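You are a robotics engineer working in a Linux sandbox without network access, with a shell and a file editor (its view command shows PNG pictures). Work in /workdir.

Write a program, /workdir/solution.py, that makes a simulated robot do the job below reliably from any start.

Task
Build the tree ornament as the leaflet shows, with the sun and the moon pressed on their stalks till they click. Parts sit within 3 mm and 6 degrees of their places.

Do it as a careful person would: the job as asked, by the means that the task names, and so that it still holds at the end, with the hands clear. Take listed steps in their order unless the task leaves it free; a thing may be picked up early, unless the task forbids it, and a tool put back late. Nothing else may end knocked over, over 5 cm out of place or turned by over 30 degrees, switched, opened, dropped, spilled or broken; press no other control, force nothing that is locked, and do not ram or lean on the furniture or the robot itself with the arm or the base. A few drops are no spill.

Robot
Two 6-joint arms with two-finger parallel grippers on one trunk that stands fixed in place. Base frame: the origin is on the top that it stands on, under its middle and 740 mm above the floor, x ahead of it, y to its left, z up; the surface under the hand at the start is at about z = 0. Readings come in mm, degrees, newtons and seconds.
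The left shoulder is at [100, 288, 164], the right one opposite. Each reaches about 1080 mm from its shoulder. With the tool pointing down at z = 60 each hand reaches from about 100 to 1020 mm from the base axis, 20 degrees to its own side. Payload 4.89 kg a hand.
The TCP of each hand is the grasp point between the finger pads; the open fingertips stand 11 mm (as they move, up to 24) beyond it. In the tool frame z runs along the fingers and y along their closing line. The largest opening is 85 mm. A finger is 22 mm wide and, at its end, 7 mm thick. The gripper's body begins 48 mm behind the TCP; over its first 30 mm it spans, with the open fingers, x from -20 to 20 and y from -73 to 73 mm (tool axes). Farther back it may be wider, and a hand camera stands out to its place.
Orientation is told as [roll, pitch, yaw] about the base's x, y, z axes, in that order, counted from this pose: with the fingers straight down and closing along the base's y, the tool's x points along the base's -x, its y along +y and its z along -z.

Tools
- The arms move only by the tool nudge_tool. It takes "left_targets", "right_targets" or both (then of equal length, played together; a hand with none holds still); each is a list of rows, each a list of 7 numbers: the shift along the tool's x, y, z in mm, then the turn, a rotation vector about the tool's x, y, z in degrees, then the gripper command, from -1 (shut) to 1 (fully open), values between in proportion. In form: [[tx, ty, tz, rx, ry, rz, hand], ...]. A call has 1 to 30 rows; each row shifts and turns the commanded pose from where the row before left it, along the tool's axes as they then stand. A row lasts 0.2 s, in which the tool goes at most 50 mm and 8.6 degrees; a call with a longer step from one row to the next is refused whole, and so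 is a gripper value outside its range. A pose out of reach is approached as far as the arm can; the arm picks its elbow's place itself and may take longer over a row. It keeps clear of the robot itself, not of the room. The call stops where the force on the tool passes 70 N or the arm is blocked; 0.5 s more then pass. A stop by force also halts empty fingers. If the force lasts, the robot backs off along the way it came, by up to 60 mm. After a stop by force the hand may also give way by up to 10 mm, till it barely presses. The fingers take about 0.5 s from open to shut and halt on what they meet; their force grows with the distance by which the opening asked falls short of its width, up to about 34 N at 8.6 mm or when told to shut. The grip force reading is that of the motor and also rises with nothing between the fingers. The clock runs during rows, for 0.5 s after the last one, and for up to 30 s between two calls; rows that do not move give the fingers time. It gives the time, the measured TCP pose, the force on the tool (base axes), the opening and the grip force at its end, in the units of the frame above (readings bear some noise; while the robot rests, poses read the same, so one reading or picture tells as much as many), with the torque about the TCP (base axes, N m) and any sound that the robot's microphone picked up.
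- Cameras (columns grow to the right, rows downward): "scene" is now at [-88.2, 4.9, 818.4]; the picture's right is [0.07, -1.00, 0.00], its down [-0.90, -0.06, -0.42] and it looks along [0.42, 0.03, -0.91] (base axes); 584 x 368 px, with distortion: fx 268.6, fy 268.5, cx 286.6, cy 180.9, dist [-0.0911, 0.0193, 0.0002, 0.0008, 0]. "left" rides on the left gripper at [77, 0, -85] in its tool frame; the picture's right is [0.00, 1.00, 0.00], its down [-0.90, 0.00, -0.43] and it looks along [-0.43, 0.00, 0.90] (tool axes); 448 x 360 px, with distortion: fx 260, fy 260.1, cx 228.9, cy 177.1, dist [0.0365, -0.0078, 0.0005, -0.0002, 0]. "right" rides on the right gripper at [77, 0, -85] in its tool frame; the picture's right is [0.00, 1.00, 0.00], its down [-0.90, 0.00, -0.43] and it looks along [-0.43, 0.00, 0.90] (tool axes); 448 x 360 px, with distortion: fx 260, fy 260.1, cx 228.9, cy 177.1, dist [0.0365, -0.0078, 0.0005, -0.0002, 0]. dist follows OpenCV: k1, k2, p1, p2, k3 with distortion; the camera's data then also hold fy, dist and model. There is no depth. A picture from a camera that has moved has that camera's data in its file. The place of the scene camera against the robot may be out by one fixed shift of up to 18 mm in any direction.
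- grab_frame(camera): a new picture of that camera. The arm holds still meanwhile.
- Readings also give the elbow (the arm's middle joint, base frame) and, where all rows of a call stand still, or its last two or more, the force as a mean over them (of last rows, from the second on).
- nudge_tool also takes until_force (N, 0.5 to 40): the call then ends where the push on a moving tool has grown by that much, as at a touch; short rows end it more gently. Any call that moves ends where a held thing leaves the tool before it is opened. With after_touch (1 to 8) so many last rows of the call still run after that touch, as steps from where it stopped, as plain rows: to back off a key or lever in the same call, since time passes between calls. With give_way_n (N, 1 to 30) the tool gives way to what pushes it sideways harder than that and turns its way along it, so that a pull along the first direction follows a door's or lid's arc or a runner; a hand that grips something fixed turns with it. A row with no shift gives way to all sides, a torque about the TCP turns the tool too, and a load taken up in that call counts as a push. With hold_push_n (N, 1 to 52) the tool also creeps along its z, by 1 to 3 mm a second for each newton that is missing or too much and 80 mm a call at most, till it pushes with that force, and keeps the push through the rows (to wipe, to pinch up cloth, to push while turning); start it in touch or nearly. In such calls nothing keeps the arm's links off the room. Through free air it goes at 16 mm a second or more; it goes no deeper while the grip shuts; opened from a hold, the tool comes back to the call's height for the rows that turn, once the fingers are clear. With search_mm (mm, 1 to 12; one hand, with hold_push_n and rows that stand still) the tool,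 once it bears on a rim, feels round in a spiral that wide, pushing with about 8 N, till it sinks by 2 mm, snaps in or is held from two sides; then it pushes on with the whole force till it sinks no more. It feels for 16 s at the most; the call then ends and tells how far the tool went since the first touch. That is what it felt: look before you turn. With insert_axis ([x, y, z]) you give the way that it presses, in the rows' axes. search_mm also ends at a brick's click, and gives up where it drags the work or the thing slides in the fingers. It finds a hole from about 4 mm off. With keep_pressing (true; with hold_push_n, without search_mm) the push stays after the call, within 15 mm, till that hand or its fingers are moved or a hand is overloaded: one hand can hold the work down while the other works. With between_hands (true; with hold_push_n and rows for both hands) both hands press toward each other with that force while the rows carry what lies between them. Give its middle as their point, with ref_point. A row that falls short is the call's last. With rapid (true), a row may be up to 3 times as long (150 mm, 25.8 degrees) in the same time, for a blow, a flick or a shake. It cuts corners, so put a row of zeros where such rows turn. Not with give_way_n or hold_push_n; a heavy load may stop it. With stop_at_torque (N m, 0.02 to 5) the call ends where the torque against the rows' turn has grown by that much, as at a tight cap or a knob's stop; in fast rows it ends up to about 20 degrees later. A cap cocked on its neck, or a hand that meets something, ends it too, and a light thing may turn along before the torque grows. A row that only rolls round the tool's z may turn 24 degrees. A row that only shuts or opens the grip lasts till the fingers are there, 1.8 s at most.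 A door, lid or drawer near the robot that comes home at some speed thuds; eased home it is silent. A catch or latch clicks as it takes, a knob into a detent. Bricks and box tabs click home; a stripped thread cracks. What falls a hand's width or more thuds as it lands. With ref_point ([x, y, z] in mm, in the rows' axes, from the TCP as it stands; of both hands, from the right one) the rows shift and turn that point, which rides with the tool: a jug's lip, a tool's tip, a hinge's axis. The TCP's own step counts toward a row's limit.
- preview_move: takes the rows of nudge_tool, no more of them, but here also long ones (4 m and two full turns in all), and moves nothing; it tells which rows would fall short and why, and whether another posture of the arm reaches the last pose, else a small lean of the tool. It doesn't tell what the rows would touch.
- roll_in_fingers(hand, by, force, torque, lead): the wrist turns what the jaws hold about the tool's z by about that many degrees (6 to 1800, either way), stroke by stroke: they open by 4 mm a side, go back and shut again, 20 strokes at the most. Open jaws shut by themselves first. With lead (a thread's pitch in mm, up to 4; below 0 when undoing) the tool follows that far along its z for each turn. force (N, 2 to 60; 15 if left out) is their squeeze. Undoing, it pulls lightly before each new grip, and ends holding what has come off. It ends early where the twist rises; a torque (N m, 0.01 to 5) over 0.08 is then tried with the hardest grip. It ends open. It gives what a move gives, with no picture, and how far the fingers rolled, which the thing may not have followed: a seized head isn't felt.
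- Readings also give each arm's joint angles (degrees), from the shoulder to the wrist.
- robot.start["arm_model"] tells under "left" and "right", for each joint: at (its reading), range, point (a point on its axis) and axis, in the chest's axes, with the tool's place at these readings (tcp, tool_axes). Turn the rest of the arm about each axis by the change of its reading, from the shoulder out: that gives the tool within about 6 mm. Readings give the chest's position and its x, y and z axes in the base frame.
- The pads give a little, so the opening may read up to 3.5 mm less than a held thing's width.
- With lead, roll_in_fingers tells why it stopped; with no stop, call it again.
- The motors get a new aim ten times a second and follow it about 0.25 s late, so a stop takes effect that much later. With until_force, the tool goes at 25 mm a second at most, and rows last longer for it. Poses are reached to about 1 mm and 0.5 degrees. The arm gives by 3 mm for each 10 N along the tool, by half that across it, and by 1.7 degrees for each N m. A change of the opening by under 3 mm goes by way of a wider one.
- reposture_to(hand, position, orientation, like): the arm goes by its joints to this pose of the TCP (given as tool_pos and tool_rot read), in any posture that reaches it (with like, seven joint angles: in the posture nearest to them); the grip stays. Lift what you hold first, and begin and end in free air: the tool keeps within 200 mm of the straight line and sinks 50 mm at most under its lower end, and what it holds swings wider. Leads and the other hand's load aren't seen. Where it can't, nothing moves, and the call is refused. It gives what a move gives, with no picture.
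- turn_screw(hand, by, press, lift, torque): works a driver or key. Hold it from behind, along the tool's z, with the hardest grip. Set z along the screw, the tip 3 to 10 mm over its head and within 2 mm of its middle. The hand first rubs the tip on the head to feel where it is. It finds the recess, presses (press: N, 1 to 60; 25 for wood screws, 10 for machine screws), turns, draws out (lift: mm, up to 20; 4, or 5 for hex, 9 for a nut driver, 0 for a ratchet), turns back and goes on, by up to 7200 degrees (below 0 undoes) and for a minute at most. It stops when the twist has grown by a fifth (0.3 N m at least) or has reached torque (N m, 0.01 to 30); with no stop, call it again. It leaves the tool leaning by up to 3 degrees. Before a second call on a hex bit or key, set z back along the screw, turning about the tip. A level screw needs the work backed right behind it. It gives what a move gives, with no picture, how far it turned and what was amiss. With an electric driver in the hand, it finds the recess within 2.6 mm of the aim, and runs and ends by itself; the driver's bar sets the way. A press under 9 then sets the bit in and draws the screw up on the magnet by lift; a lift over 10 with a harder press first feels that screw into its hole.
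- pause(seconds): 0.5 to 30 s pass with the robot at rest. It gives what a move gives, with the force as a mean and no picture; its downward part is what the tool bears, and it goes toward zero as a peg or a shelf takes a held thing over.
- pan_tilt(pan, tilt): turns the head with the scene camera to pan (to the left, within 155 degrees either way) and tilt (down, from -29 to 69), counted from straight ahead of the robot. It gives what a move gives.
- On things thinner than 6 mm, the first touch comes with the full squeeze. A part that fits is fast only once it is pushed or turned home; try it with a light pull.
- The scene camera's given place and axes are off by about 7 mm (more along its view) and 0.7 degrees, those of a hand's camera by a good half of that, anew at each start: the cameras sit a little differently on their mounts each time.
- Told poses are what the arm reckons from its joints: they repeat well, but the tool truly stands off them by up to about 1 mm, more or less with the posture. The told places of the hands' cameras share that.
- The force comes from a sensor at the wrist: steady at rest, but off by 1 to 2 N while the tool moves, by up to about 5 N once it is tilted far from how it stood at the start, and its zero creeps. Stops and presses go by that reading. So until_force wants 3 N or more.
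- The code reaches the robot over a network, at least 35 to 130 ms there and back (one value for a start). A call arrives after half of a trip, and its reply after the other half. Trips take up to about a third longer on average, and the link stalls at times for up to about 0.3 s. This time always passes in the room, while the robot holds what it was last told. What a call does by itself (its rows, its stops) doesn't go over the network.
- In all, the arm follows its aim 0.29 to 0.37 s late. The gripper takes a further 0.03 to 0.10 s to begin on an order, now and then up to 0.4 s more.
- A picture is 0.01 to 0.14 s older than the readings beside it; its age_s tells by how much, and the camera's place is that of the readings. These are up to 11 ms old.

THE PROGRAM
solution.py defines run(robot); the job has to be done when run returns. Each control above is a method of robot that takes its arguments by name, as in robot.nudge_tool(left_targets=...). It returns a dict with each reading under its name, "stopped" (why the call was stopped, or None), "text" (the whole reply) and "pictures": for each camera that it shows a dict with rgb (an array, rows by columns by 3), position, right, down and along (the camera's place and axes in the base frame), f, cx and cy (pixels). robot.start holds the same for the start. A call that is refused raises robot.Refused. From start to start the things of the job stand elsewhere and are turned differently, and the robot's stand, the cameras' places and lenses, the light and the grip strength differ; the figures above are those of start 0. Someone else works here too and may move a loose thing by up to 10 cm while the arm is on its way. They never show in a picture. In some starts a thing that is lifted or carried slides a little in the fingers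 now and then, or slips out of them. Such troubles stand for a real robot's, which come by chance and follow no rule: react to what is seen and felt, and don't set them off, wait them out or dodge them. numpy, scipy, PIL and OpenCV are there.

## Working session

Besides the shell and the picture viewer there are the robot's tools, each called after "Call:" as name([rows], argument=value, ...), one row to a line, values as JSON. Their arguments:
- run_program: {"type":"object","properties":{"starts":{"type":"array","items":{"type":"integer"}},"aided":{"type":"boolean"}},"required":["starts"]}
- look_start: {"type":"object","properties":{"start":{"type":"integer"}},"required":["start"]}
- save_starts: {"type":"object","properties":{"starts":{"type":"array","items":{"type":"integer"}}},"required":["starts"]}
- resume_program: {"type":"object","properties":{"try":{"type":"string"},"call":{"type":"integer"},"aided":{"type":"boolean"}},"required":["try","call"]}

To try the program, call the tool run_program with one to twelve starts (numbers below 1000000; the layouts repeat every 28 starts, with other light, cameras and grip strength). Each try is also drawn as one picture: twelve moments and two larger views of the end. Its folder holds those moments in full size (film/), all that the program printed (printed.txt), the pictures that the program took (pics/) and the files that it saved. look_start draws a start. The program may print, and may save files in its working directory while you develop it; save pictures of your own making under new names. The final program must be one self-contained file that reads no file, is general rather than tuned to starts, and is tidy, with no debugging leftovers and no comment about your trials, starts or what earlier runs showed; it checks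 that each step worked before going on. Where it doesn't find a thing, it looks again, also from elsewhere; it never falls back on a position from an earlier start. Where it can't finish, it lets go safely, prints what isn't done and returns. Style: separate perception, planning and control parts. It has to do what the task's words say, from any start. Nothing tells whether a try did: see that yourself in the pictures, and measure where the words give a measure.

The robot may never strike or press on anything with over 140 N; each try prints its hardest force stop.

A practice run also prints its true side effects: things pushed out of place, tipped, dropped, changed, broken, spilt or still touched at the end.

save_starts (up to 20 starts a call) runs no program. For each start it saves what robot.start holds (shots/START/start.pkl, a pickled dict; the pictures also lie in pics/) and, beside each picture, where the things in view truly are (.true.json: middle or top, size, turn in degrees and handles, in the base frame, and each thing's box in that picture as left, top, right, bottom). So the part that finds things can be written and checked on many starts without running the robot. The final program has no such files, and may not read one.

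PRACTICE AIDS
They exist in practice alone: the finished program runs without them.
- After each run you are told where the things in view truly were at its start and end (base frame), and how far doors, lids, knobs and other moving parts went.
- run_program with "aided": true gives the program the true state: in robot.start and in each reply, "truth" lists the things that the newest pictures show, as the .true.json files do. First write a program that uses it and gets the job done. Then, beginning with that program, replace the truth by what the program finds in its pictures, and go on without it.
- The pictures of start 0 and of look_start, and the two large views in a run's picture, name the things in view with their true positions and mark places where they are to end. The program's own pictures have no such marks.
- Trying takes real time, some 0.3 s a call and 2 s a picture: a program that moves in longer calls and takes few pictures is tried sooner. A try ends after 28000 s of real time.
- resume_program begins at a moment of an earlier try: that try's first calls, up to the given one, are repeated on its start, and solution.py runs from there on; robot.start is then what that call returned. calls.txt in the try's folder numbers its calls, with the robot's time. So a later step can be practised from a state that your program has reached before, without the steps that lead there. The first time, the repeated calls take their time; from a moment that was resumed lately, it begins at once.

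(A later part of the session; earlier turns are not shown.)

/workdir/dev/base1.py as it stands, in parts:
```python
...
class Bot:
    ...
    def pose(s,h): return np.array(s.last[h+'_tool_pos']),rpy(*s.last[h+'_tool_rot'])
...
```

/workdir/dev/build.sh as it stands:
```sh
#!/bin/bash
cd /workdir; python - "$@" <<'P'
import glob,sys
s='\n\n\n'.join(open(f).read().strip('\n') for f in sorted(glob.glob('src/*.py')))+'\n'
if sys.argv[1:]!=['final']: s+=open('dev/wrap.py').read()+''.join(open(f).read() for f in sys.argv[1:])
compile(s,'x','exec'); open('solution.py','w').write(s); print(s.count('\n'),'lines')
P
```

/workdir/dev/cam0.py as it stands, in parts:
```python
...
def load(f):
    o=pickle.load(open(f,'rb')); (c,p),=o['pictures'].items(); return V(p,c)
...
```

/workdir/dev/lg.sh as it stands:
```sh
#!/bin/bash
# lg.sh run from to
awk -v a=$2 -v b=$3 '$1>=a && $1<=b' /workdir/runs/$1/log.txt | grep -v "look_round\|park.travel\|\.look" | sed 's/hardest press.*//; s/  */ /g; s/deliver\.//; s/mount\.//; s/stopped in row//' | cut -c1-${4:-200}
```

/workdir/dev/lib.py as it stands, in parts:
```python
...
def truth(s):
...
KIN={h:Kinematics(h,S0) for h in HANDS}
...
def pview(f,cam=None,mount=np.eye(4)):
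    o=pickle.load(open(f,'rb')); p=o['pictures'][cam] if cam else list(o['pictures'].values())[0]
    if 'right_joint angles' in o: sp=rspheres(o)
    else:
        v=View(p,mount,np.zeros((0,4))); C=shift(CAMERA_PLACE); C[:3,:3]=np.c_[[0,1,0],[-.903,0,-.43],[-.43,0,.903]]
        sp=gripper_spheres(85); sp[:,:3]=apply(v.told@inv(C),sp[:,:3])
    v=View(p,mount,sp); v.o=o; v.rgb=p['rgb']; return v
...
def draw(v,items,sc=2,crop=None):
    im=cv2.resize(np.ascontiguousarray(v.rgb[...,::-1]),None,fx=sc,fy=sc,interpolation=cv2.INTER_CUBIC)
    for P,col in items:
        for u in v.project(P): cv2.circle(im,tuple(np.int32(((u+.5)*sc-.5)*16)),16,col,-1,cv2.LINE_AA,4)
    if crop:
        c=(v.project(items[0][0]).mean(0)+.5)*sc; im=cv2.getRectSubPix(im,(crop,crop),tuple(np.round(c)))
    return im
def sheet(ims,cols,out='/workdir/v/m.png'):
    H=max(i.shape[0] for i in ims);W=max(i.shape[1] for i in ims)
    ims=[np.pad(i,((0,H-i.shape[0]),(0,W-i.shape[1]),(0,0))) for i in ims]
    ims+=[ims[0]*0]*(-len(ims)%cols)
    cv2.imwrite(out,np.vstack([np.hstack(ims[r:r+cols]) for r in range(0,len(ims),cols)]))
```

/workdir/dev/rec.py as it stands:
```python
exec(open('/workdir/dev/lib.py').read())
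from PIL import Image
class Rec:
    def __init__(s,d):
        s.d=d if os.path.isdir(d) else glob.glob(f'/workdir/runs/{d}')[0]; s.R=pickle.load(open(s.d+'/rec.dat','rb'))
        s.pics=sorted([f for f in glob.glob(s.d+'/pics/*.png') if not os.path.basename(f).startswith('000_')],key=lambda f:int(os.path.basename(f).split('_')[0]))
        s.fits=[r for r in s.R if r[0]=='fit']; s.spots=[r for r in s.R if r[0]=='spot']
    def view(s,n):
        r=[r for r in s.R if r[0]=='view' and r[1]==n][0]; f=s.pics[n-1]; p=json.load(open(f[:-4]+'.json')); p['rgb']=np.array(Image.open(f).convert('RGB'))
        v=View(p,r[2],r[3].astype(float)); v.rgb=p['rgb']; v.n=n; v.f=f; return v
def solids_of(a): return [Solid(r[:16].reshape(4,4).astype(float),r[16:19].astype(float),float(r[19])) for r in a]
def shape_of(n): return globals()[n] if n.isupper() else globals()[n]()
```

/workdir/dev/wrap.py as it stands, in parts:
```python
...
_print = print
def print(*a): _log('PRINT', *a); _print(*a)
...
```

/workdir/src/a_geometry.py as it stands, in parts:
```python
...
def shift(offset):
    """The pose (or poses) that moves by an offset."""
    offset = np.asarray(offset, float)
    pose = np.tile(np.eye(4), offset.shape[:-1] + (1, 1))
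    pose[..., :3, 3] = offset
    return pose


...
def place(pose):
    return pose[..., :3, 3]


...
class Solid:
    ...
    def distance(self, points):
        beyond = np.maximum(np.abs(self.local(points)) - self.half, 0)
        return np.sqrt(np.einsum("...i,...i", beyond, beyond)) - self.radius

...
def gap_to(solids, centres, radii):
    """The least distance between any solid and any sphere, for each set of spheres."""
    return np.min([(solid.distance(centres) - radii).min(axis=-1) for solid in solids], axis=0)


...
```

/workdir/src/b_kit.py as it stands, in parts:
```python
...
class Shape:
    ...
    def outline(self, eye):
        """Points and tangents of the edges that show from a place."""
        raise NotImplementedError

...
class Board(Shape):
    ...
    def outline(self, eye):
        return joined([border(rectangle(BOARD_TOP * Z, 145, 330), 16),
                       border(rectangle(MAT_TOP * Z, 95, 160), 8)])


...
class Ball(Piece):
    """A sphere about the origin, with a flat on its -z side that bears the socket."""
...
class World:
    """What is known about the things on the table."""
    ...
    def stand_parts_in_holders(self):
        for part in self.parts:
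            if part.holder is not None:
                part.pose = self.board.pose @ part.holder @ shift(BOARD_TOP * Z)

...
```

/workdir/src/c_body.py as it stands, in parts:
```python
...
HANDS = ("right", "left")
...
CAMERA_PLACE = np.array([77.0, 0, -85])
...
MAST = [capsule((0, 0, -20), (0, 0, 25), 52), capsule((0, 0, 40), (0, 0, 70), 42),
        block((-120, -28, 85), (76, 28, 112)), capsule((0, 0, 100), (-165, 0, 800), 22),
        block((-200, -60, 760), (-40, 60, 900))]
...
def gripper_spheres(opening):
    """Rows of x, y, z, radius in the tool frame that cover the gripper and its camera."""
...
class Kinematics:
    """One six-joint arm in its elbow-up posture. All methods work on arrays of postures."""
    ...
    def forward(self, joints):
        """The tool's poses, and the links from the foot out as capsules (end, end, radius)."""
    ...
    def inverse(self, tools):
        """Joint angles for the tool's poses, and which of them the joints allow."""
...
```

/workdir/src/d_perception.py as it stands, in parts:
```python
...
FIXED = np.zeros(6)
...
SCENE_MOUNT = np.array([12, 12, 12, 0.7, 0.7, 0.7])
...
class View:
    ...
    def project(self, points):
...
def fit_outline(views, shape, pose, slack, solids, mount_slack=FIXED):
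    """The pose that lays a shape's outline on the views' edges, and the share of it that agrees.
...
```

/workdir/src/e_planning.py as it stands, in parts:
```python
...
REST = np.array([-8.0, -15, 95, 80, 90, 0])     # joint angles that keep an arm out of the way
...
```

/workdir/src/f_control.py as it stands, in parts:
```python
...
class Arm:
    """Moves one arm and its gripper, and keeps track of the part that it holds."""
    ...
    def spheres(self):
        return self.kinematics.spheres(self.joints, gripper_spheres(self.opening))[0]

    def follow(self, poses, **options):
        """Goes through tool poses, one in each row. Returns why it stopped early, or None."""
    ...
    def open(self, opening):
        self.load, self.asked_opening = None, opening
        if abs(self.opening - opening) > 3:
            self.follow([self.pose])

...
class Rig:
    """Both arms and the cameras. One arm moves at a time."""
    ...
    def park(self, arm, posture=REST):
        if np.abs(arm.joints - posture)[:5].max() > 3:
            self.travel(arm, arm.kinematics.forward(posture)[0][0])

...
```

```bash
cd /workdir && dev/lg.sh 011_start23 108 215 170 | grep -v "pick.line\|pick.travel\|FIT Base\|SEEN orn"; grep "^8[6-9] \|^90 " runs/011_start7/log.txt | cut -c1-250
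```

```text
111 173s FIT MOON [28, 29, 30] agree 0.86 moved [ 1.6 -5.6 0.3] [0. 0. 0.]
111 173s SEEN moon [ 202.6 -348.1 14.3] tilt 0.0 ERR [ 0.6 -0.1 1.3] ttilt 160
111 173s SOCKET 159
115 181s r pick.shut_on [ 216.5 -360.2 22. ] F [-0.4 1.3 0.6] op 27.6 30.9 
116 183s r pick.rise.line [ 216.3 -359.8 65.4] F [-0.9 1.4 -0.4] op 27.6 30.4 moon [ 202.2 -348.4 55.4] tilt 158.7 ERR [ 1.2 -0.4 -0.6] ttilt 159 
117 190s r set_down.travel [419.5 -97.8 74.4] F [-0.1 0.5 0.4] op 27.6 30.6 moon [408.5 -86.4 61. ] tilt 84.3 ERR [-0.5 0.6 1. ] ttilt 83 
118 190s r set_down.travel [415.3 -89.5 67.3] F [-0.2 0.5 0.5] op 27.6 31.5 moon [404.2 -78.1 53.9] tilt 84.2 ERR [-0.8 0.9 0.9] ttilt 83 
119 193s r set_down.line [415.4 -90.3 57.5] F [0.2 0.8 0.2] op 27.6 30.7 moon [404.3 -78.9 44.1] tilt 84.2 ERR [-0.7 0.1 1.1] ttilt 83  8 TOUCH
120 194s r set_down.open [415.4 -90.3 57.4] F [-0.2 1. 0.8] op 36.4 0.1 
121 196s r set_down.rise.line [415.3 -90.4 102.5] F [-0.5 1.1 0.4] op 36.4 0.0 
124 201s SPOT MOON 31 [409. -82. 27.] [345. -64. 53.] [ 466. -148. 13.]
133 218s FIT MOON [32, 33, 34] agree 0.85 moved [-0.1 -0.2 0.8] [0. 0. 0.]
133 218s SEEN moon [408.5 -82. 28.4] tilt 0.0 ERR [ 0.5 -1. 0.4] ttilt 70
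133 218s SOCKET None
137 225s r pick.shut_on [408.5 -82.2 43.7] F [ 0.3 -0.2 0.6] op 27.6 30.7 
138 227s r pick.rise.line [408.4 -82.5 87.1] F [ 0. 0.3 -0.3] op 27.6 31.1 moon [408.5 -82.6 71.5] tilt 0.4 ERR [ 0.5 -1.6 -0.5] ttilt 70 
139 229s r insert.travel [326.8 -27.9 184.3] F [0.2 0. 0.2] op 27.6 31.2 moon [326.8 -27.9 168.7] tilt 0.1 ERR [ 0.8 -0.9 0.7] ttilt 70 
140 229s r insert.line [326.7 -28.2 185.4] F [ 0.2 -0.2 -0.3] op 27.6 30.6 moon [326.8 -28.1 169.8] tilt 0.6 ERR [ 0.8 -1.1 -0.2] ttilt 70 
142 231s r insert.line [326. -28.7 167.8] F [0.1 0.2 0.4] op 27.6 30.9 moon [326.1 -28.7 152.2] tilt 0.5 ERR [ 1.1 -0.7 0.2] ttilt 70 
143 233s r insert.line [325.7 -28.1 158.2] F [ 0.4 -0.1 2.4] op 27.6 30.3 moon [325.8 -28.1 142.6] tilt 0.5 ERR [ 0.8 -1.1 0.6] ttilt 70  6 TOUCH
144 250s r insert.feel_for_hole [325.8 -29.7 157.3] F [ 0.2 -0.2 8.1] op 27.6 30.6 moon [325.9 -29.7 141.7] tilt 0.5 ERR [ 0.9 -0.7 -0.3] ttilt 70 the right tool went sin
145 252s r insert.line [326.5 -29. 182.6] F [-0.3 0.2 -0.1] op 27.6 30.5 moon [326.5 -29. 167. ] tilt 0.0 ERR [ 0.5 -1. 0. ] ttilt 70 
145 252s PRINT Trying again: the moon did not go into its seat.
146 255s r inspect_grip.travel [333.3 -54.7 384.4] F [-0.8 2. -0.2] op 27.6 31.2 moon [329.4 -40.4 379.5] tilt 71.7 ERR [ 0.4 -0.4 -1.5] ttilt 6 
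149 259s FIT MOON [36] agree 0.96 moved [-0.1 0. 1.1] [ 0. -0. -0.]
149 259s SEEN moon [329.3 -40.4 380.6] tilt 71.7 ERR [-0.7 -0.4 0.6] ttilt 6
149 259s SOCKET None
151 266s r set_down.travel [405.4 -79.2 70.2] F [-0.1 -0.2 0.4] op 27.6 31.1 moon [404.5 -78.7 54.9] tilt 0.1 ERR [ 0.5 -0.7 -0.1] ttilt 70 
152 270s r set_down.line [406.4 -80.2 43.6] F [0.2 0.1 1.4] op 27.6 30.3 moon [405.5 -79.7 28.3] tilt 0.1 ERR [ 0.5 -0.7 0.3] ttilt 70  16 TOUCH
153 271s r set_down.open [406.4 -80.2 43.6] F [0. 0.1 0.6] op 36.4 0.0 
154 273s r set_down.rise.line [407. -80.5 88.9] F [-0.1 0.2 0. ] op 36.4 0.1 
157 276s SPOT MOON 37 [405. -81. 27.] [468. 112. 13.] [ 480. -158. 13.]
166 292s FIT MOON [38, 39, 40] agree 0.81 moved [0.9 0.7 0.7] [0. 0. 0.]
166 292s SEEN moon [405.9 -80.1 28.3] tilt 0.0 ERR [ 0.9 -1.1 0.3] ttilt 70
166 292s SOCKET None
170 300s r pick.shut_on [406.1 -80.9 43.7] F [0.1 0.2 0.7] op 27.2 30.4 
171 302s r pick.rise.line [406.1 -80.8 86.5] F [ 0.2 0.1 -0.4] op 27.2 31.0 moon [406.2 -80.8 70.9] tilt 0.3 ERR [ 1.2 -0.8 -0.1] ttilt 70 
172 304s r insert.travel [327. -28.3 185. ] F [0.3 0.2 0.1] op 27.2 30.7 moon [327.1 -28.3 169.4] tilt 0.4 ERR [ 1.1 -0.3 -0.6] ttilt 70 
173 305s r insert.line [325.7 -28.3 184.6] F [ 0.1 -0.2 0.2] op 27.2 31.2 moon [325.8 -28.3 169. ] tilt 0.4 ERR [ 1.8 -0.3 0. ] ttilt 70 
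175 306s r insert.line [326.9 -28.1 168.8] F [ 0. -0.4 0.7] op 27.2 30.5 moon [327. -28.1 153.2] tilt 0.4 ERR [ 2. -0.1 -0.8] ttilt 70 
176 308s r insert.line [326.6 -27.9 157.4] F [0.2 0. 2.4] op 27.2 31.5 moon [326.7 -27.9 141.8] tilt 0.4 ERR [ 1.7 -0.9 -0.2] ttilt 70  7 TOUCH
177 326s r insert.feel_for_hole [325.8 -30.4 157.3] F [0.2 0.2 7.6] op 27.2 30.3 moon [325.9 -30.3 141.7] tilt 0.5 ERR [ 1.9 -0.3 -0.3] ttilt 70 the right tool went since
178 327s r insert.line [326.2 -28.3 181.3] F [ 0.2 -0.3 -0.4] op 27.2 30.5 moon [326.2 -28.4 165.7] tilt 0.3 ERR [ 1.2 -0.4 -0.3] ttilt 70 
178 327s PRINT Trying again: the moon did not go into its seat.
179 330s r inspect_grip.travel [333.4 -55.5 384.7] F [-0.6 2.4 -0.6] op 27.2 30.7 moon [329.5 -41.2 379.9] tilt 71.9 ERR [-0.5 -0.2 -1.1] ttilt 25 
182 335s FIT MOON [42] agree 0.96 moved [-0.2 0. 1.2] [ 0. -0. -0.]
182 335s SEEN moon [329.3 -41.1 381. ] tilt 71.9 ERR [-0.7 -0.1 0. ] ttilt 25
182 335s SOCKET None
184 342s r set_down.travel [406.9 -79.4 70. ] F [-0.5 -0.1 0.5] op 27.2 30.9 moon [405.8 -79.3 54.7] tilt 0.2 ERR [-0.2 -1.3 -0.3] ttilt 70 
185 346s r set_down.line [406.9 -79.2 43.1] F [0.5 0.2 1.2] op 27.2 30.5 moon [405.8 -79.1 27.8] tilt 0.1 ERR [-0.2 -1.1 -0.2] ttilt 70  16 TOUCH
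186 347s r set_down.open [406.9 -79.2 43. ] F [ 0.1 -0.2 0.6] op 35.6 0.0 
187 349s r set_down.rise.line [406.5 -79.3 87.9] F [0.2 0. 0.3] op 35.6 0.2 
190 352s SPOT MOON 43 [406. -78. 27.]
199 369s FIT MOON [44, 45, 46] agree 0.85 moved [-0.1 -0.4 0.6] [0. 0. 0.]
199 369s SEEN moon [406.4 -78.9 28.2] tilt 0.0 ERR [ 0.4 -0.9 0.2] ttilt 70
199 369s SOCKET None
203 376s r pick.shut_on [406. -79.9 43.8] F [0.1 0. 0.6] op 27.2 30.1 
204 378s r pick.rise.line [405.8 -79.2 86.7] F [ 0.3 -0.5 -0.5] op 27.2 31.0 moon [405.8 -79.2 71.1] tilt 0.1 ERR [ 0.8 -1.2 -0.9] ttilt 69 
205 380s r insert.travel [325.8 -28.8 184.6] F [ 0.1 -0.1 -0.6] op 27.2 30.1 moon [325.8 -28.8 169. ] tilt 0.2 ERR [ 0.8 -0.8 0. ] ttilt 69 
206 381s r insert.line [326.8 -28.1 184.4] F [ 0.3 -0.3 -0.3] op 27.2 31.1 moon [327. -28. 168.8] tilt 0.6 ERR [ 2. -1. -0.2] ttilt 69 
208 383s r insert.line [326.2 -27.8 168.8] F [-0.1 0. 0.1] op 27.2 30.7 moon [326.2 -27.9 153.2] tilt 0.2 ERR [ 1.2 -0.9 -0.8] ttilt 69 
209 385s r insert.line [326. -27.9 157.7] F [-0.1 0.2 1.7] op 27.2 30.5 moon [326.1 -27.9 142.1] tilt 0.3 ERR [ 1.1 -0.9 -0.9] ttilt 69  7 TOUCH
210 395s r insert.feel_for_hole [327.4 -24.7 143.8] F [-1. 0.4 1.8] op 26.8 30.7 moon [327.5 -24.7 128.2] tilt 0.3 ERR [ 1.5 -1.7 -0.8] ttilt 80 the right tool went since
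211 397s r insert.line [327.5 -24.2 136.3] F [-2.7 1.5 2.2] op 26.8 31.3 moon [327.5 -24.2 120.7] tilt 0.1 ERR [ 1.5 -1.2 -1.3] ttilt 87 
212 399s r insert.line [326.4 -28.5 184.3] F [ 0.1 -0.4 -0.2] op 26.8 31.3 moon [326.5 -28.5 168.7] tilt 0.5 ERR [ 1.5 -1.5 -1.3] ttilt 88 
212 399s PRINT Trying again: the moon did not click.
213 402s r inspect_grip.travel [334.1 -55.5 385.2] F [-1. 1.8 -0.2] op 26.8 31.2 moon [330.3 -41.2 380.4] tilt 71.9 ERR [ 0.3 0.8 -2.6] ttilt 23 
86 153s r look_round.look.travel [ 333.5 -471.9   84.3] F [-1.6 -1.5 -1.8] op 84.8 0.0  
87 154s r measure.look_round.look [ 333.6 -472.    84.4] F [-1.8 -1.5 -1.5] op 84.8 0.1  
89 158s r look_round.look.travel [ 347.8 -466.6   85.4] F [ 0.1  0.7 -0.3] op 84.8 0.1  the right upper arm leant on something, up to 49 N hardest press of base, trunk or arm so far: 49 N
90 159s r measure.look_round.look [ 347.7 -466.5   85.3] F [ 0.3  0.3 -0.3] op 84.8 0.1  hardest press of base, trunk or arm so far: 49 N
```

```bash
cd /workdir && grep "^8[0-9] \|^9[0-5] " runs/011_start7/log.txt | cut -c1-150; cat > dev/t23.py <<'E'
exec(open('/workdir/dev/rec.py').read())
r=Rec('011_start7'); f=[f for f in r.fits if f[3]=='MOON'][0]; print(f[1],f[2])
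C=shift(CAMERA_PLACE); C[:3,:3]=Rotation.from_matrix(np.c_[[0,1,0],[-.903,0,-.43],[-.43,0,.903]]).as_matrix()
J=[KIN['right'].inverse(r.view(n).told@inv(C))[0][0] for n in f[2]]; print(np.array(J))
S=solids_of(f[6])
for j in np.linspace(J[0],J[1],8):
    sp=KIN['right'].spheres(j,gripper_spheres(85))[0][6:24]; D=np.array([s.distance(sp[:,:3])-sp[:,3] for s in S]); a,b=np.unravel_index(D.argmin(),D.shape); print(j,D.min(),place(S[a].pose),S[a].half,sp[b])
sheet([draw(r.view(n),[],1) for n in f[2]],3)
E
python dev/t23.py
```

```text
80 138s r find.visit.look [ 366.  -420.5  142.2] F [-0.1  1.6 -0.1] op 84.8 0.1  
81 138s SPOT MOON 20 [ 338. -456.   13.] [ 465. -273.   13.]
82 144s r look_round.look.travel [ 351.3 -448.2   84.6] F [0.  2.1 0.8] op 84.8 0.2  
83 144s r measure.look_round.look [ 351.2 -448.2   84.6] F [0.4 2.1 0.5] op 84.8 0.1  
85 152s r look_round.look.travel [ 331.4 -469.8   83.8] F [-1.5 -1.5 -1.2] op 84.8 0.0  
86 153s r look_round.look.travel [ 333.5 -471.9   84.3] F [-1.6 -1.5 -1.8] op 84.8 0.0  
87 154s r measure.look_round.look [ 333.6 -472.    84.4] F [-1.8 -1.5 -1.5] op 84.8 0.1  
89 158s r look_round.look.travel [ 347.8 -466.6   85.4] F [ 0.1  0.7 -0.3] op 84.8 0.1  the right upper arm leant on something, up to 49 N hardest pre
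90 159s r measure.look_round.look [ 347.7 -466.5   85.3] F [ 0.3  0.3 -0.3] op 84.8 0.1  hardest press of base, trunk or arm so far: 49 N
91 159s FIT MOON [21, 22, 23] agree 0.87 moved [2.4 0.6 0.5] [0. 0. 0.]
91 159s SEEN moon [ 339.9 -455.9   14.5] tilt 0.0 ERR [-0.1  0.1  1.5] ttilt 160
91 159s SOCKET 161
92 162s r mount.pick.travel [ 355.6 -465.4   80.9] F [-1.5  0.9 -0.1] op 35.8 0.0  hardest press of base, trunk or arm so far: 49 N
93 165s r mount.pick.line [ 354.6 -464.2   34.4] F [-1.4  0.4  0.9] op 35.8 0.1  hardest press of base, trunk or arm so far: 49 N
94 166s r mount.pick.line [ 355.7 -464.8   22.6] F [-1.6 -0.1  0. ] op 35.8 0.0  hardest press of base, trunk or arm so far: 49 N
95 168s r mount.pick.shut_on [ 355.8 -464.8   22.5] F [-1.3  0.2  0.3] op 26.9 38.2  hardest press of base, trunk or arm so far: 49 N
91 [21, 22, 23]
[[ -12.88    1.91  129.87  103.56  113.55  143.06]
 [ -64.98  -17.32  145.28   99.19   67.62 -145.27]
 [ -34.95  -27.39  155.21  139.92   91.86    9.62]]
[-12.88   1.91 129.87 103.56 113.55 143.06] 58.133578834750864 [ 192.93 -275.68   81.03] [ 3.  18.2 12. ] [  95.22 -265.87  163.7    60.  ]
[-20.32  -0.84 132.07 102.93 106.99 101.87] 43.04845027423421 [ 192.93 -275.68   81.03] [ 3.  18.2 12. ] [ 114.87 -271.73  163.7    60.  ]
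[-27.77  -3.58 134.27 102.31 100.43  60.68] 30.332032508173086 [ 192.93 -275.68   81.03] [ 3.  18.2 12. ] [ 133.6  -280.09  163.7    60.  ]
[-35.21  -6.33 136.47 101.68  93.87  19.49] 20.620312487714955 [ 192.93 -275.68   81.03] [ 3.  18.2 12. ] [ 151.09 -290.8   163.7    60.  ]
[-42.65  -9.08 138.68 101.06  87.31 -21.7 ] 14.943336646264541 [ 192.93 -275.68   81.03] [ 3.  18.2 12. ] [ 167.05 -303.69  163.7    60.  ]
[-50.09 -11.82 140.88 100.44  80.75 -62.89] 15.401583071668554 [ 192.93 -275.68   81.03] [ 3.  18.2 12. ] [ 181.2  -318.54  163.7    60.  ]
[ -57.54  -14.57  143.08   99.81   74.19 -104.08] 21.830591911110616 [ 192.93 -275.68   81.03] [ 3.  18.2 12. ] [ 193.31 -335.09  163.7    60.  ]
[ -64.98  -17.32  145.28   99.19   67.62 -145.27] 32.47889232171501 [ 192.93 -275.68   81.03] [ 3.  18.2 12. ] [ 203.17 -353.08  163.7    60.  ]
```

```bash
cd /workdir && cat >> dev/t23.py <<'E'
print('---')
L=KIN['left'].spheres(REST,gripper_spheres(85))[0]
for j in np.linspace(J[1],J[2],8):
    A=KIN['right'].spheres(j,gripper_spheres(85))[0]; sp=A[6:24]
    d=lambda B:(norm(sp[:,None,:3]-B[:,:3],axis=2)-sp[:,None,3]-B[:,3]).min()
    print(j,gap_to(S,sp[:,:3],sp[:,3]).round(),gap_to(MAST,sp[:,:3],sp[:,3]).round(),d(L).round(),d(A[36:]).round(),sp[-1])
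for g in r.fits:
    for t in g[8]:
        if t['name'].startswith(('teal','ornament parts')) and 60<g[1]<140: print(g[1],t['name'],t['centre'],t['yaw'],t['tilt'],t['foot_top_z'])
E
python dev/t23.py | sed -n '/---/,$p'; grep "^7[0-9] " runs/011_start7/log.txt | cut -c1-120 | tail -5; grep " l " runs/011_start7/log.txt | awk '$1<89' | tail -2 | cut -c1-150
```

```text
---
[ -64.98  -17.32  145.28   99.19   67.62 -145.27] 32.0 248.0 420.0 69.0 [ 139.7  -243.09  569.43   55.  ]
[ -60.69  -18.76  146.7   105.01   71.09 -123.14] 26.0 234.0 401.0 67.0 [ 121.28 -228.78  566.13   55.  ]
[ -56.4   -20.2   148.12  110.83   74.55 -101.01] 21.0 217.0 383.0 74.0 [ 101.25 -216.35  562.57   55.  ]
[-52.11 -21.63 149.54 116.65  78.01 -78.89] 17.0 198.0 368.0 85.0 [  79.79 -205.96  558.76   55.  ]
[-47.82 -23.07 150.96 122.47  81.48 -56.76] 15.0 177.0 355.0 83.0 [  57.1  -197.76  554.7    55.  ]
[-43.53 -24.51 152.37 128.29  84.94 -34.63] 15.0 158.0 346.0 74.0 [  33.41 -191.88  550.39   55.  ]
[-39.24 -25.95 153.79 134.1   88.4  -12.51] 17.0 142.0 340.0 65.0 [   8.96 -188.4   545.84   55.  ]
[-34.95 -27.39 155.21 139.92  91.86   9.62] 21.0 129.0 338.0 57.0 [ -16.03 -187.4   541.05   55.  ]
68 teal resin tree half [195.0, -290.0, 54.0] -90.0 0 [14.0, 94.0]
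68 ornament parts board [285.0, -80.0, 15.0] -90.0 0 [0.0, 30.0]
78 teal resin tree half [195.0, -290.0, 54.0] -90.0 0 [14.0, 94.0]
78 ornament parts board [285.0, -80.0, 15.0] -90.0 0 [0.0, 30.0]
91 teal resin tree half [195.0, -290.0, 54.0] -90.0 0 [14.0, 94.0]
91 ornament parts board [285.0, -80.0, 15.0] -90.0 0 [0.0, 30.0]
109 teal resin tree half [195.0, -290.0, 54.0] -90.0 0 [14.0, 94.0]
109 ornament parts board [285.0, -80.0, 15.0] -90.0 0 [0.0, 30.0]
130 teal resin tree half [195.0, -290.0, 54.0] -90.0 0 [14.0, 94.0]
130 ornament parts board [285.0, -80.0, 15.0] -90.0 0 [0.0, 30.0]
138 teal resin tree half [195.0, -290.0, 54.0] -90.0 0 [14.0, 94.0]
138 ornament parts board [285.0, -80.0, 15.0] -90.0 0 [0.0, 30.0]
76 132s r look_round.look.travel [304.7 -54.  203.1] F [-1.2 -1.1 -1. ] op 84.8 0.0  
77 133s r measure.look_round.look [304.7 -54.  203.2] F [-1.3 -1.1 -1.1] op 84.8 0.1  
78 133s FIT LONG_STALK [18, 19] agree 0.94 moved [ 0.1  0.1 -0.6] [-0.1 -0.  -0. ]
78 133s SEEN long stalk [327.  -32.1  96.1] tilt 0.2 ERR [-0.  -0.1 -0.9] ttilt 0
79 136s r visit.look.travel [ 365.8 -420.1  142.3] F [-0.1  1.4 -0.2] op 84.8 0.1  
52 86s l measure.look_round.look [ 326.8 -106.9  174.1] F [-0.2  0.   1.6] op 84.8 0.1  
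54 91s l give_room.park.travel [451.1 339.6 400.6] F [ 0.6  0.3 -0.1] op 84.8 0.1  
```

```bash
cd /workdir && cat > /tmp/x1.py <<'E'

def run(robot):
    a=Arm(robot,'right'); _print(a.kinematics.shoulder, a.joints)
    J1=a.joints.copy(); J2=np.array([-34.95,-27.39,155.21,139.92,91.86,9.62])
    rd=Arm._read
    def r2(self,o):
        rd(self,o); ex=' '.join(l for l in o['text'].split('\n') if not l.startswith(('time','left_','right_','chest','head','left joints','right joints')))
        _print(np.delete(o['right_joint angles'],2),ex[:110],[(t['centre'],t['tilt']) for t in o.get('truth',[]) if t['name'].startswith('teal')])
    Arm._read=r2
    for j in np.linspace(J1,J2,11)[1:]:
        a.follow(a.kinematics.forward(np.linspace(a.joints,j,4)[1:])[0])
E
dev/build.sh /tmp/x1.py
```

```text
1398 lines
```

Call:
resume_program(try="011_start7", call=88, aided=true)

```text
start 7: the program ran to its end; ended at 168 s after 10 calls; force stops 0; side effects: none; picture: runs/012_start7/film.png
truly, at the start (base frame, mm): tall wooden tree half middle [385.0, 130.0, 66.0], turned -90.0 degrees; green resin tree half middle [385.0, -290.0, 72.0], turned -90.0 degrees; short wooden tree half middle [195.0, 130.0, 53.0], turned -90.0 degrees; teal resin tree half middle [195.0, -290.0, 54.0], turned -90.0 degrees; tall wooden tree half middle [290.0, 130.0, 66.0], turned -90.0 degrees; green resin tree half middle [290.0, -290.0, 72.0], turned -90.0 degrees; long walnut stalk middle [245.0, -375.0, 86.0], turned -90.0 degrees; short walnut stalk middle [245.0, 215.0, 66.0], turned -90.0 degrees; orange sun ball middle [358.0, 222.0, 31.0], turned -69.0 degrees; white moon ball middle [340.0, -456.0, 13.0], turned -134.0 degrees; ornament leaflet middle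 [552.0, -77.0, 133.0], turned -89.0 degrees; red t-shirt middle [568.0, 327.0, 31.0], its own corners (two of the hem, then the upper outer ends) [[645.0, 334.0, 1.0], [573.0, 324.0, 1.0], [517.0, 428.0, 1.0], [622.0, 252.0, 1.0]], the middle of its top edge [483.0, 351.0, 5.0], 20% lying open
truly, at the end (base frame, mm): tall wooden tree half middle [385.0, 130.0, 66.0], turned -90.0 degrees; green resin tree half middle [385.0, -290.0, 72.0], turned -90.0 degrees; short wooden tree half middle [195.0, 130.0, 53.0], turned -90.0 degrees; teal resin tree half middle [195.0, -290.0, 54.0], turned -90.0 degrees; tall wooden tree half middle [290.0, 130.0, 66.0], turned -90.0 degrees; green resin tree half middle [290.0, -290.0, 72.0], turned -90.0 degrees; long walnut stalk middle [327.0, -32.0, 97.0], turned -24.0 degrees; short walnut stalk middle [327.0, -128.0, 77.0], turned -111.0 degrees; orange sun ball middle [358.0, 222.0, 31.0], turned -69.0 degrees; white moon ball middle [340.0, -456.0, 13.0], turned -134.0 degrees; red t-shirt middle [568.0, 327.0, 31.0], its own corners (two of the hem, then the upper outer ends) [[645.0, 334.0, 1.0], [573.0, 324.0, 1.0], [517.0, 428.0, 1.0], [622.0, 252.0, 1.0]], the middle of its top edge [483.0, 351.0, 5.0], 20% lying open; blue ornament base middle [287.0, -80.0, 28.0], turned -90.0 degrees; ornament parts board middle [285.0, -80.0, 15.0], turned -90.0 degrees; ornament leaflet middle [552.0, -77.0, 133.0], turned -89.0 degrees
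[  60.  -420.   164.1] [ -64.9  -17.1  145.2   99.2   67.7 -145.3]
[ -62.2  -18.3  146.2  103.    69.9 -130.6]  [([195.0, -290.0, 54.0], 0)]
[ -58.7  -19.1  147.1  107.5   72.7 -113.4]  [([195.0, -290.0, 54.0], 0)]
[-56.2 -20.2 148.3 111.3  74.7 -99.6]  [([195.0, -290.0, 54.0], 0)]
[-52.8 -21.4 149.1 115.2  77.4 -83.3]  [([195.0, -290.0, 54.0], 0)]
[-49.7 -22.  150.1 119.6  80.  -67.3]  [([195.0, -290.0, 54.0], 0)]
[-47.  -23.6 151.2 123.5  82.1 -52.4]  [([195.0, -290.0, 54.0], 0)]
[-44.1 -24.5 152.2 127.5  84.4 -37. ] the right upper arm leant on something, up to 40 N hardest press of base, trunk or arm so far: 40 N [([192.0, -287.0, 55.0], 6)]
[-40.8 -25.  153.2 132.   87.2 -21.2] the right upper arm leant on something, up to 40 N hardest press of base, trunk or arm so far: 40 N [([194.0, -289.0, 54.0], 1)]
[-38.  -26.2 154.  135.6  89.3  -6. ] the right upper arm leant on something, up to 8 N hardest press of base, trunk or arm so far: 40 N [([195.0, -290.0, 54.0], 0)]
[-34.9 -27.6 155.4 140.1  91.9   9.6] hardest press of base, trunk or arm so far: 40 N [([195.0, -290.0, 54.0], 0)]
```

```bash
cd /workdir && cat > dev/t24.py <<'E'
exec(open('/workdir/dev/rec.py').read())
def over(v,sp,sc=2):
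    im=draw(v,[],sc); m=np.zeros(im.shape[:2],np.uint8); ax=v.told[:3,2]
    for s in sp:
        if (s[:3]-v.eye)@ax<s[3]+20: continue
        b=Ball(None,s[3],1); P=b.outline(v.eye-s[:3])[0]+s[:3]; cv2.fillConvexPoly(m,np.int32((v.project(P)+.5)*sc),1)
    cv2.drawContours(im,cv2.findContours(m,cv2.RETR_LIST,cv2.CHAIN_APPROX_NONE)[0],-1,(0,0,255)); return im
if __name__=='__main__':
    ims=[]
    for s in (20,7,25,3):
        r=Rec(f'011_start{s}'); f=[f for f in r.fits if f[2]==[1]][0]; v=r.view(1)
        fit_outline([v],Board(),shift(truth(s)['B']),FIXED,solids_of(f[6]),SCENE_MOUNT)
        w=pview(f'/workdir/shots/{s}/start.pkl','scene',v.mount)
        sp=np.vstack([Kinematics(h,w.o).spheres(np.delete(w.o[h+'_joint angles'],2),gripper_spheres(85))[0] for h in HANDS]); ims.append(over(w,sp))
    sheet(ims,2)
    for s in range(28):
        o=pickle.load(open(f'/workdir/shots/{s}/start.pkl','rb')); print(s,*[Kinematics(h,o).shoulder.round() for h in HANDS],end=';')
E
python dev/t24.py
```

```text
0 [  60. -420.  164.] [ 60. 420. 164.];1 [  60. -420.  164.] [ 60. 420. 164.];2 [  60. -420.  164.] [ 60. 420. 164.];3 [  60. -420.  164.] [ 60. 420. 164.];4 [  60. -420.  164.] [ 60. 420. 164.];5 [  60. -420.  164.] [ 60. 420. 164.];6 [  60. -420.  164.] [ 60. 420. 164.];7 [  60. -420.  164.] [ 60. 420. 164.];8 [  60. -420.  164.] [ 60. 420. 164.];9 [  60. -420.  164.] [ 60. 420. 164.];10 [  60. -420.  164.] [ 60. 420. 164.];11 [  60. -420.  164.] [ 60. 420. 164.];12 [  60. -420.  164.] [ 60. 420. 164.];13 [  60. -420.  164.] [ 60. 420. 164.];14 [  60. -420.  164.] [ 60. 420. 164.];15 [  60. -420.  164.] [ 60. 420. 164.];16 [  60. -420.  164.] [ 60. 420. 164.];17 [  60. -420.  164.] [ 60. 420. 164.];18 [  60. -420.  164.] [ 60. 420. 164.];19 [  60. -420.  164.] [ 60. 420.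 164.];20 [  60. -420.  164.] [ 60. 420. 164.];21 [  60. -420.  164.] [ 60. 420. 164.];22 [  60. -420.  164.] [ 60. 420. 164.];23 [  60. -420.  164.] [ 60. 420. 164.];24 [  60. -420.  164.] [ 60. 420. 164.];25 [  60. -420.  164.] [ 60. 420. 164.];26 [  60. -420.  164.] [ 60. 420. 164.];27 [  60. -420.  164.] [ 60. 420. 164.];
```

View /workdir/v/m.png

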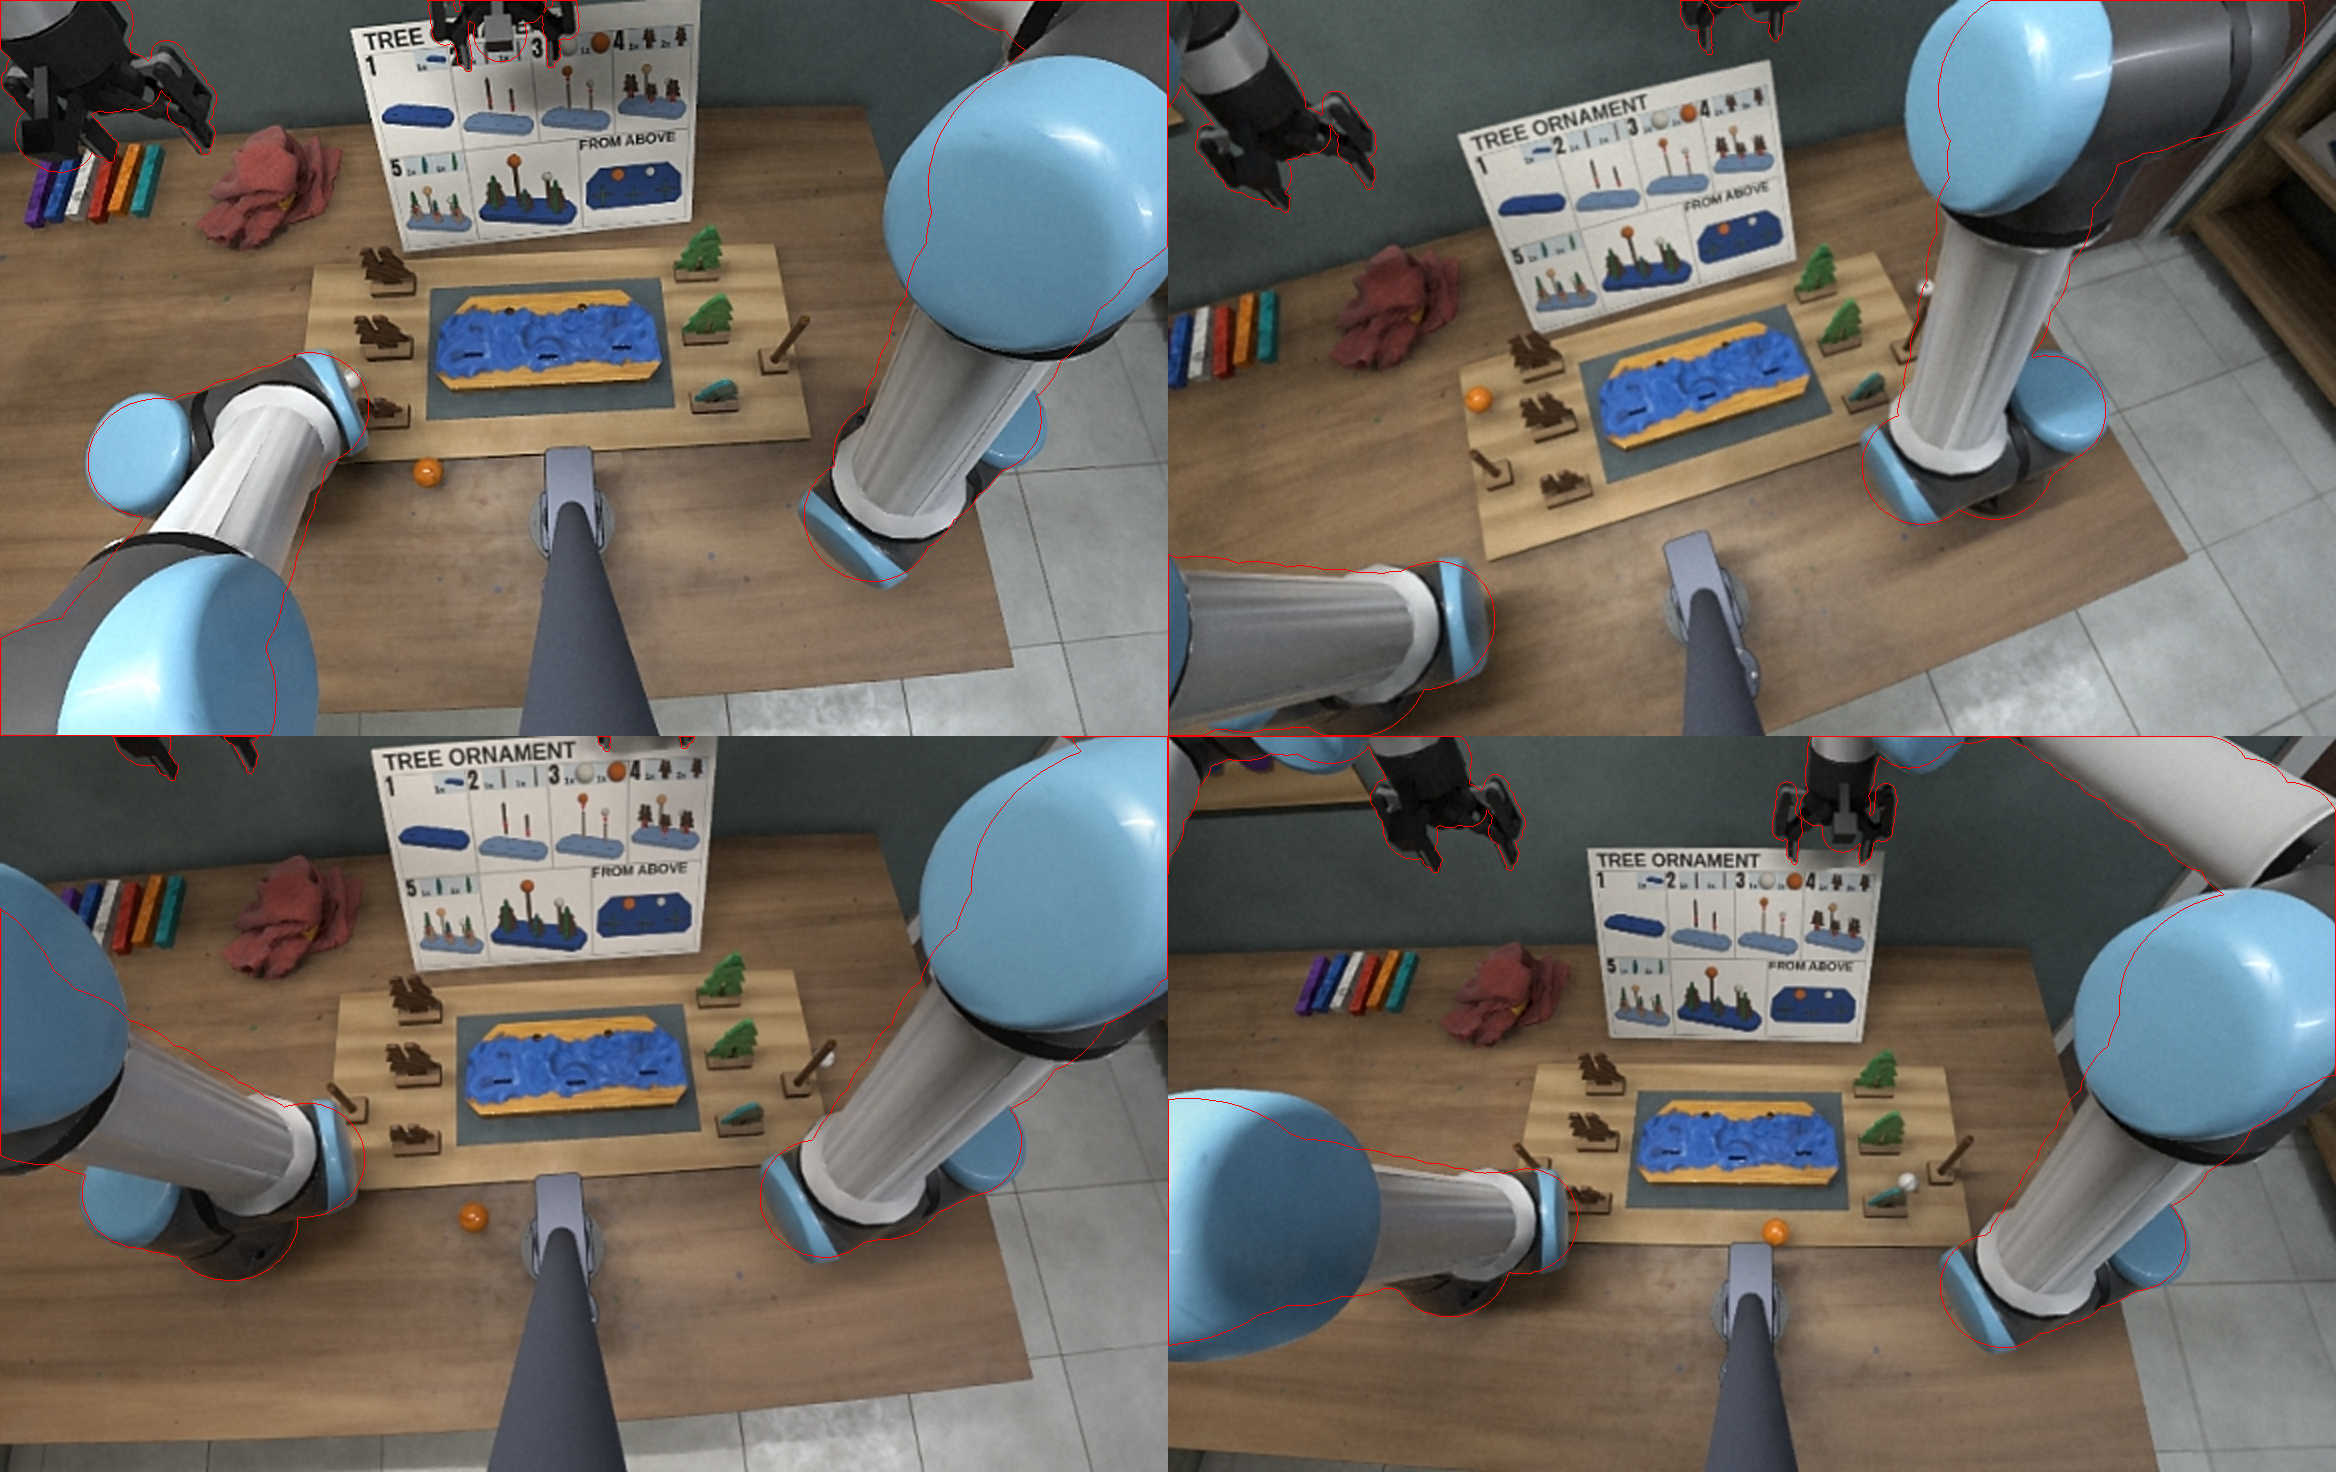

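```bash
cd /workdir && cat > /tmp/x1.py <<'E'

def run(robot):
    import builtins
    T=robot.grab_frame(camera='scene')['truth']; B=[np.array(t['centre']) for t in T if t['name'].startswith('ornament parts')][0]
    w=World(); w.board.pose=w.base.pose=shift(B*(1,1,0)); w.stand_parts_in_holders()
    for p in w.parts[:2]: p.pose=w.base.pose@p.seat
    rig=Rig(robot,w)
    for a in rig.arms: rig.park(a)
    a=rig.arms[1 if B[1]>0 else 0]; s=a.kinematics.side; d=B+(-90,-210*s,0)-a.kinematics.shoulder; p0=np.degrees(np.arctan2(s*d[1],d[0]))-90; _print(p0,norm(d[:2]))
    rd=Arm._read
    def r2(self,o):
        rd(self,o); m=_re.search(r'leant on something, up to (\d+)',o['text'])
        tl=[t['tilt'] for t in o.get('truth',[]) if t['name'].startswith(('teal','short wooden'))]
        if m or max(tl)>0: _print(np.array(o[self.hand+'_joint angles'])[:2],m and m[1],tl,end='; ')
    Arm._read=r2
    def go(pan,lift):
        j=np.array([pan,lift,85-lift,85,90,0]); n=int(np.abs(j-a.joints).max()/2.5)+1; a.follow(a.kinematics.forward(np.linspace(a.joints,j,n+1)[1:])[0])
    for k,lift in enumerate(range(-50,21,5)):
        for dp in (14,8,4,0,-4,-8,-14)[::(-1)**k]: go(p0+dp,lift) if lift<=0 or p0<-40 else None
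E
dev/build.sh /tmp/x1.py
```

```text
1406 lines
```

Call:
resume_program(try="011_start7", call=78, aided=true)

```text
start 7: the program ran to its end; ended at 275 s after 107 calls; force stops 1, the hardest at 76 N; side effects: none; picture: runs/013_start7/film.png
truly, at the start (base frame, mm): tall wooden tree half middle [385.0, 130.0, 66.0], turned -90.0 degrees; green resin tree half middle [385.0, -290.0, 72.0], turned -90.0 degrees; short wooden tree half middle [195.0, 130.0, 53.0], turned -90.0 degrees; teal resin tree half middle [195.0, -290.0, 54.0], turned -90.0 degrees; tall wooden tree half middle [290.0, 130.0, 66.0], turned -90.0 degrees; green resin tree half middle [290.0, -290.0, 72.0], turned -90.0 degrees; long walnut stalk middle [245.0, -375.0, 86.0], turned -90.0 degrees; short walnut stalk middle [245.0, 215.0, 66.0], turned -90.0 degrees; orange sun ball middle [358.0, 222.0, 31.0], turned -69.0 degrees; white moon ball middle [340.0, -456.0, 13.0], turned -134.0 degrees; ornament leaflet middle [552.0, -77.0, 133.0], turned -89.0 degrees; red t-shirt middle [568.0, 327.0, 31.0], its own corners (two of the hem, then the upper outer ends) [[645.0, 334.0, 1.0], [573.0, 324.0, 1.0], [517.0, 428.0, 1.0], [622.0, 252.0, 1.0]], the middle of its top edge [483.0, 351.0, 5.0], 20% lying open
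truly, at the end (base frame, mm): tall wooden tree half middle [385.0, 130.0, 66.0], turned -90.0 degrees; green resin tree half middle [385.0, -290.0, 72.0], turned -90.0 degrees; short wooden tree half middle [195.0, 130.0, 53.0], turned -90.0 degrees; teal resin tree half middle [198.0, -290.0, 54.0], turned -90.0 degrees; tall wooden tree half middle [290.0, 130.0, 66.0], turned -90.0 degrees; green resin tree half middle [290.0, -290.0, 72.0], turned -90.0 degrees; long walnut stalk middle [327.0, -32.0, 97.0], turned -24.0 degrees; short walnut stalk middle [327.0, -128.0, 77.0], turned -111.0 degrees; orange sun ball middle [358.0, 222.0, 31.0], turned -69.0 degrees; red t-shirt middle [568.0, 327.0, 31.0], its own corners (two of the hem, then the upper outer ends) [[645.0, 334.0, 1.0], [573.0, 324.0, 1.0], [517.0, 428.0, 1.0], [622.0, 252.0, 1.0]], the middle of its top edge [483.0, 351.0, 5.0], 20% lying open; door middle [722.0, -1250.0, 259.0], turned to 0.0 degrees (shut 0.0, open 100.0)
truly, parts that move: door turns from 0 (shut) to 100 (open) degrees: 0 at the start, 0 to 0 on the way, 0 at the end
-46.08092418666068 187.41664813991312
[-42.2 -25. ] 35 [0, 10]; [-38.  -24.9] 13 [0, 6]; [-32.1 -25. ] None [0, 6]; [-32.  -19.8] None [0, 6]; [-38.2 -20. ] None [0, 6]; [-41.9 -20.1] None [0, 6]; [-46.2 -20. ] None [0, 6]; [-50.1 -20.2] None [0, 6]; [-54.1 -19.8] None [0, 6]; [-60.2 -20.2] None [0, 6]; [-59.9 -14.9] None [0, 6]; [-54. -15.] None [0, 6]; [-50.1 -15.1] None [0, 6]; [-46.1 -14.8] None [0, 6]; [-42.1 -15.4] None [0, 6]; [-38.2 -15. ] None [0, 6]; [-32.1 -14.8] None [0, 6]; [-32.   -9.9] None [0, 6]; [-38. -10.] None [0, 6]; [-42.3 -10.2] None [0, 6]; [-46.2  -9.9] None [0, 6]; [-49.8 -10. ] None [0, 6]; [-54.2  -9.9] None [0, 6]; [-60. -10.]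 None [0, 6]; [-59.9  -4.9] None [0, 6]; [-54.1  -5.1] None [0, 6]; [-50.1  -5.1] None [0, 6]; [-46.1  -5.1] None [0, 6]; [-42.1  -5.1] None [0, 6]; [-38.2  -4.9] None [0, 6]; [-32.   -5.1] None [0, 6]; [-32.   0.] None [0, 6]; [-38.3   0.1] None [0, 6]; [-41.9  -0.2] None [0, 6]; [-46.2   0.1] None [0, 6]; [-50.    0.1] None [0, 6]; [-54.   0.] None [0, 6]; [-60.2   0. ] None [0, 6]; [-60.   5.] None [0, 6]; [-53.9   4.9] None [0, 6]; [-50.2   5.2] None [0, 6]; [-45.9   4.9] None [0, 6]; [-42.1   4.9] None [0, 6]; [-38.2   4.9] None [0, 6]; [-32.    5.1] None [0, 6]; [-32.1   9.9] None [0, 6]; [-38.2  10. ] None [0, 6]; [-42.    9.9] None [0, 6]; [-46.   10.1] None [0, 6]; [-50.1  10.1] None [0, 6]; [-54.2  10.1] None [0, 6]; [-60.  10.] None [0, 6]; [-60.   15.1] None [0, 6]; [-54.   14.7] None [0, 6]; [-50.2  14.9] None [0, 6]; [-46.   15.3] None [0, 6]; [-42.2  14.8] None [0, 6]; [-38.1  14.9] None [0, 6]; [-32.1  15. ] None [0, 6]; [-32.5  14.1] None [0, 6]; [-33.   13.4] None [0, 6]; [-41.9  20.6] None [0, 6]; [-46.1  19.9] None [0, 6]; [-50.   20.1] None [0, 6]; [-54.1  20.1] None [0, 6]; [-60.1  20.1] None [0, 6];
```

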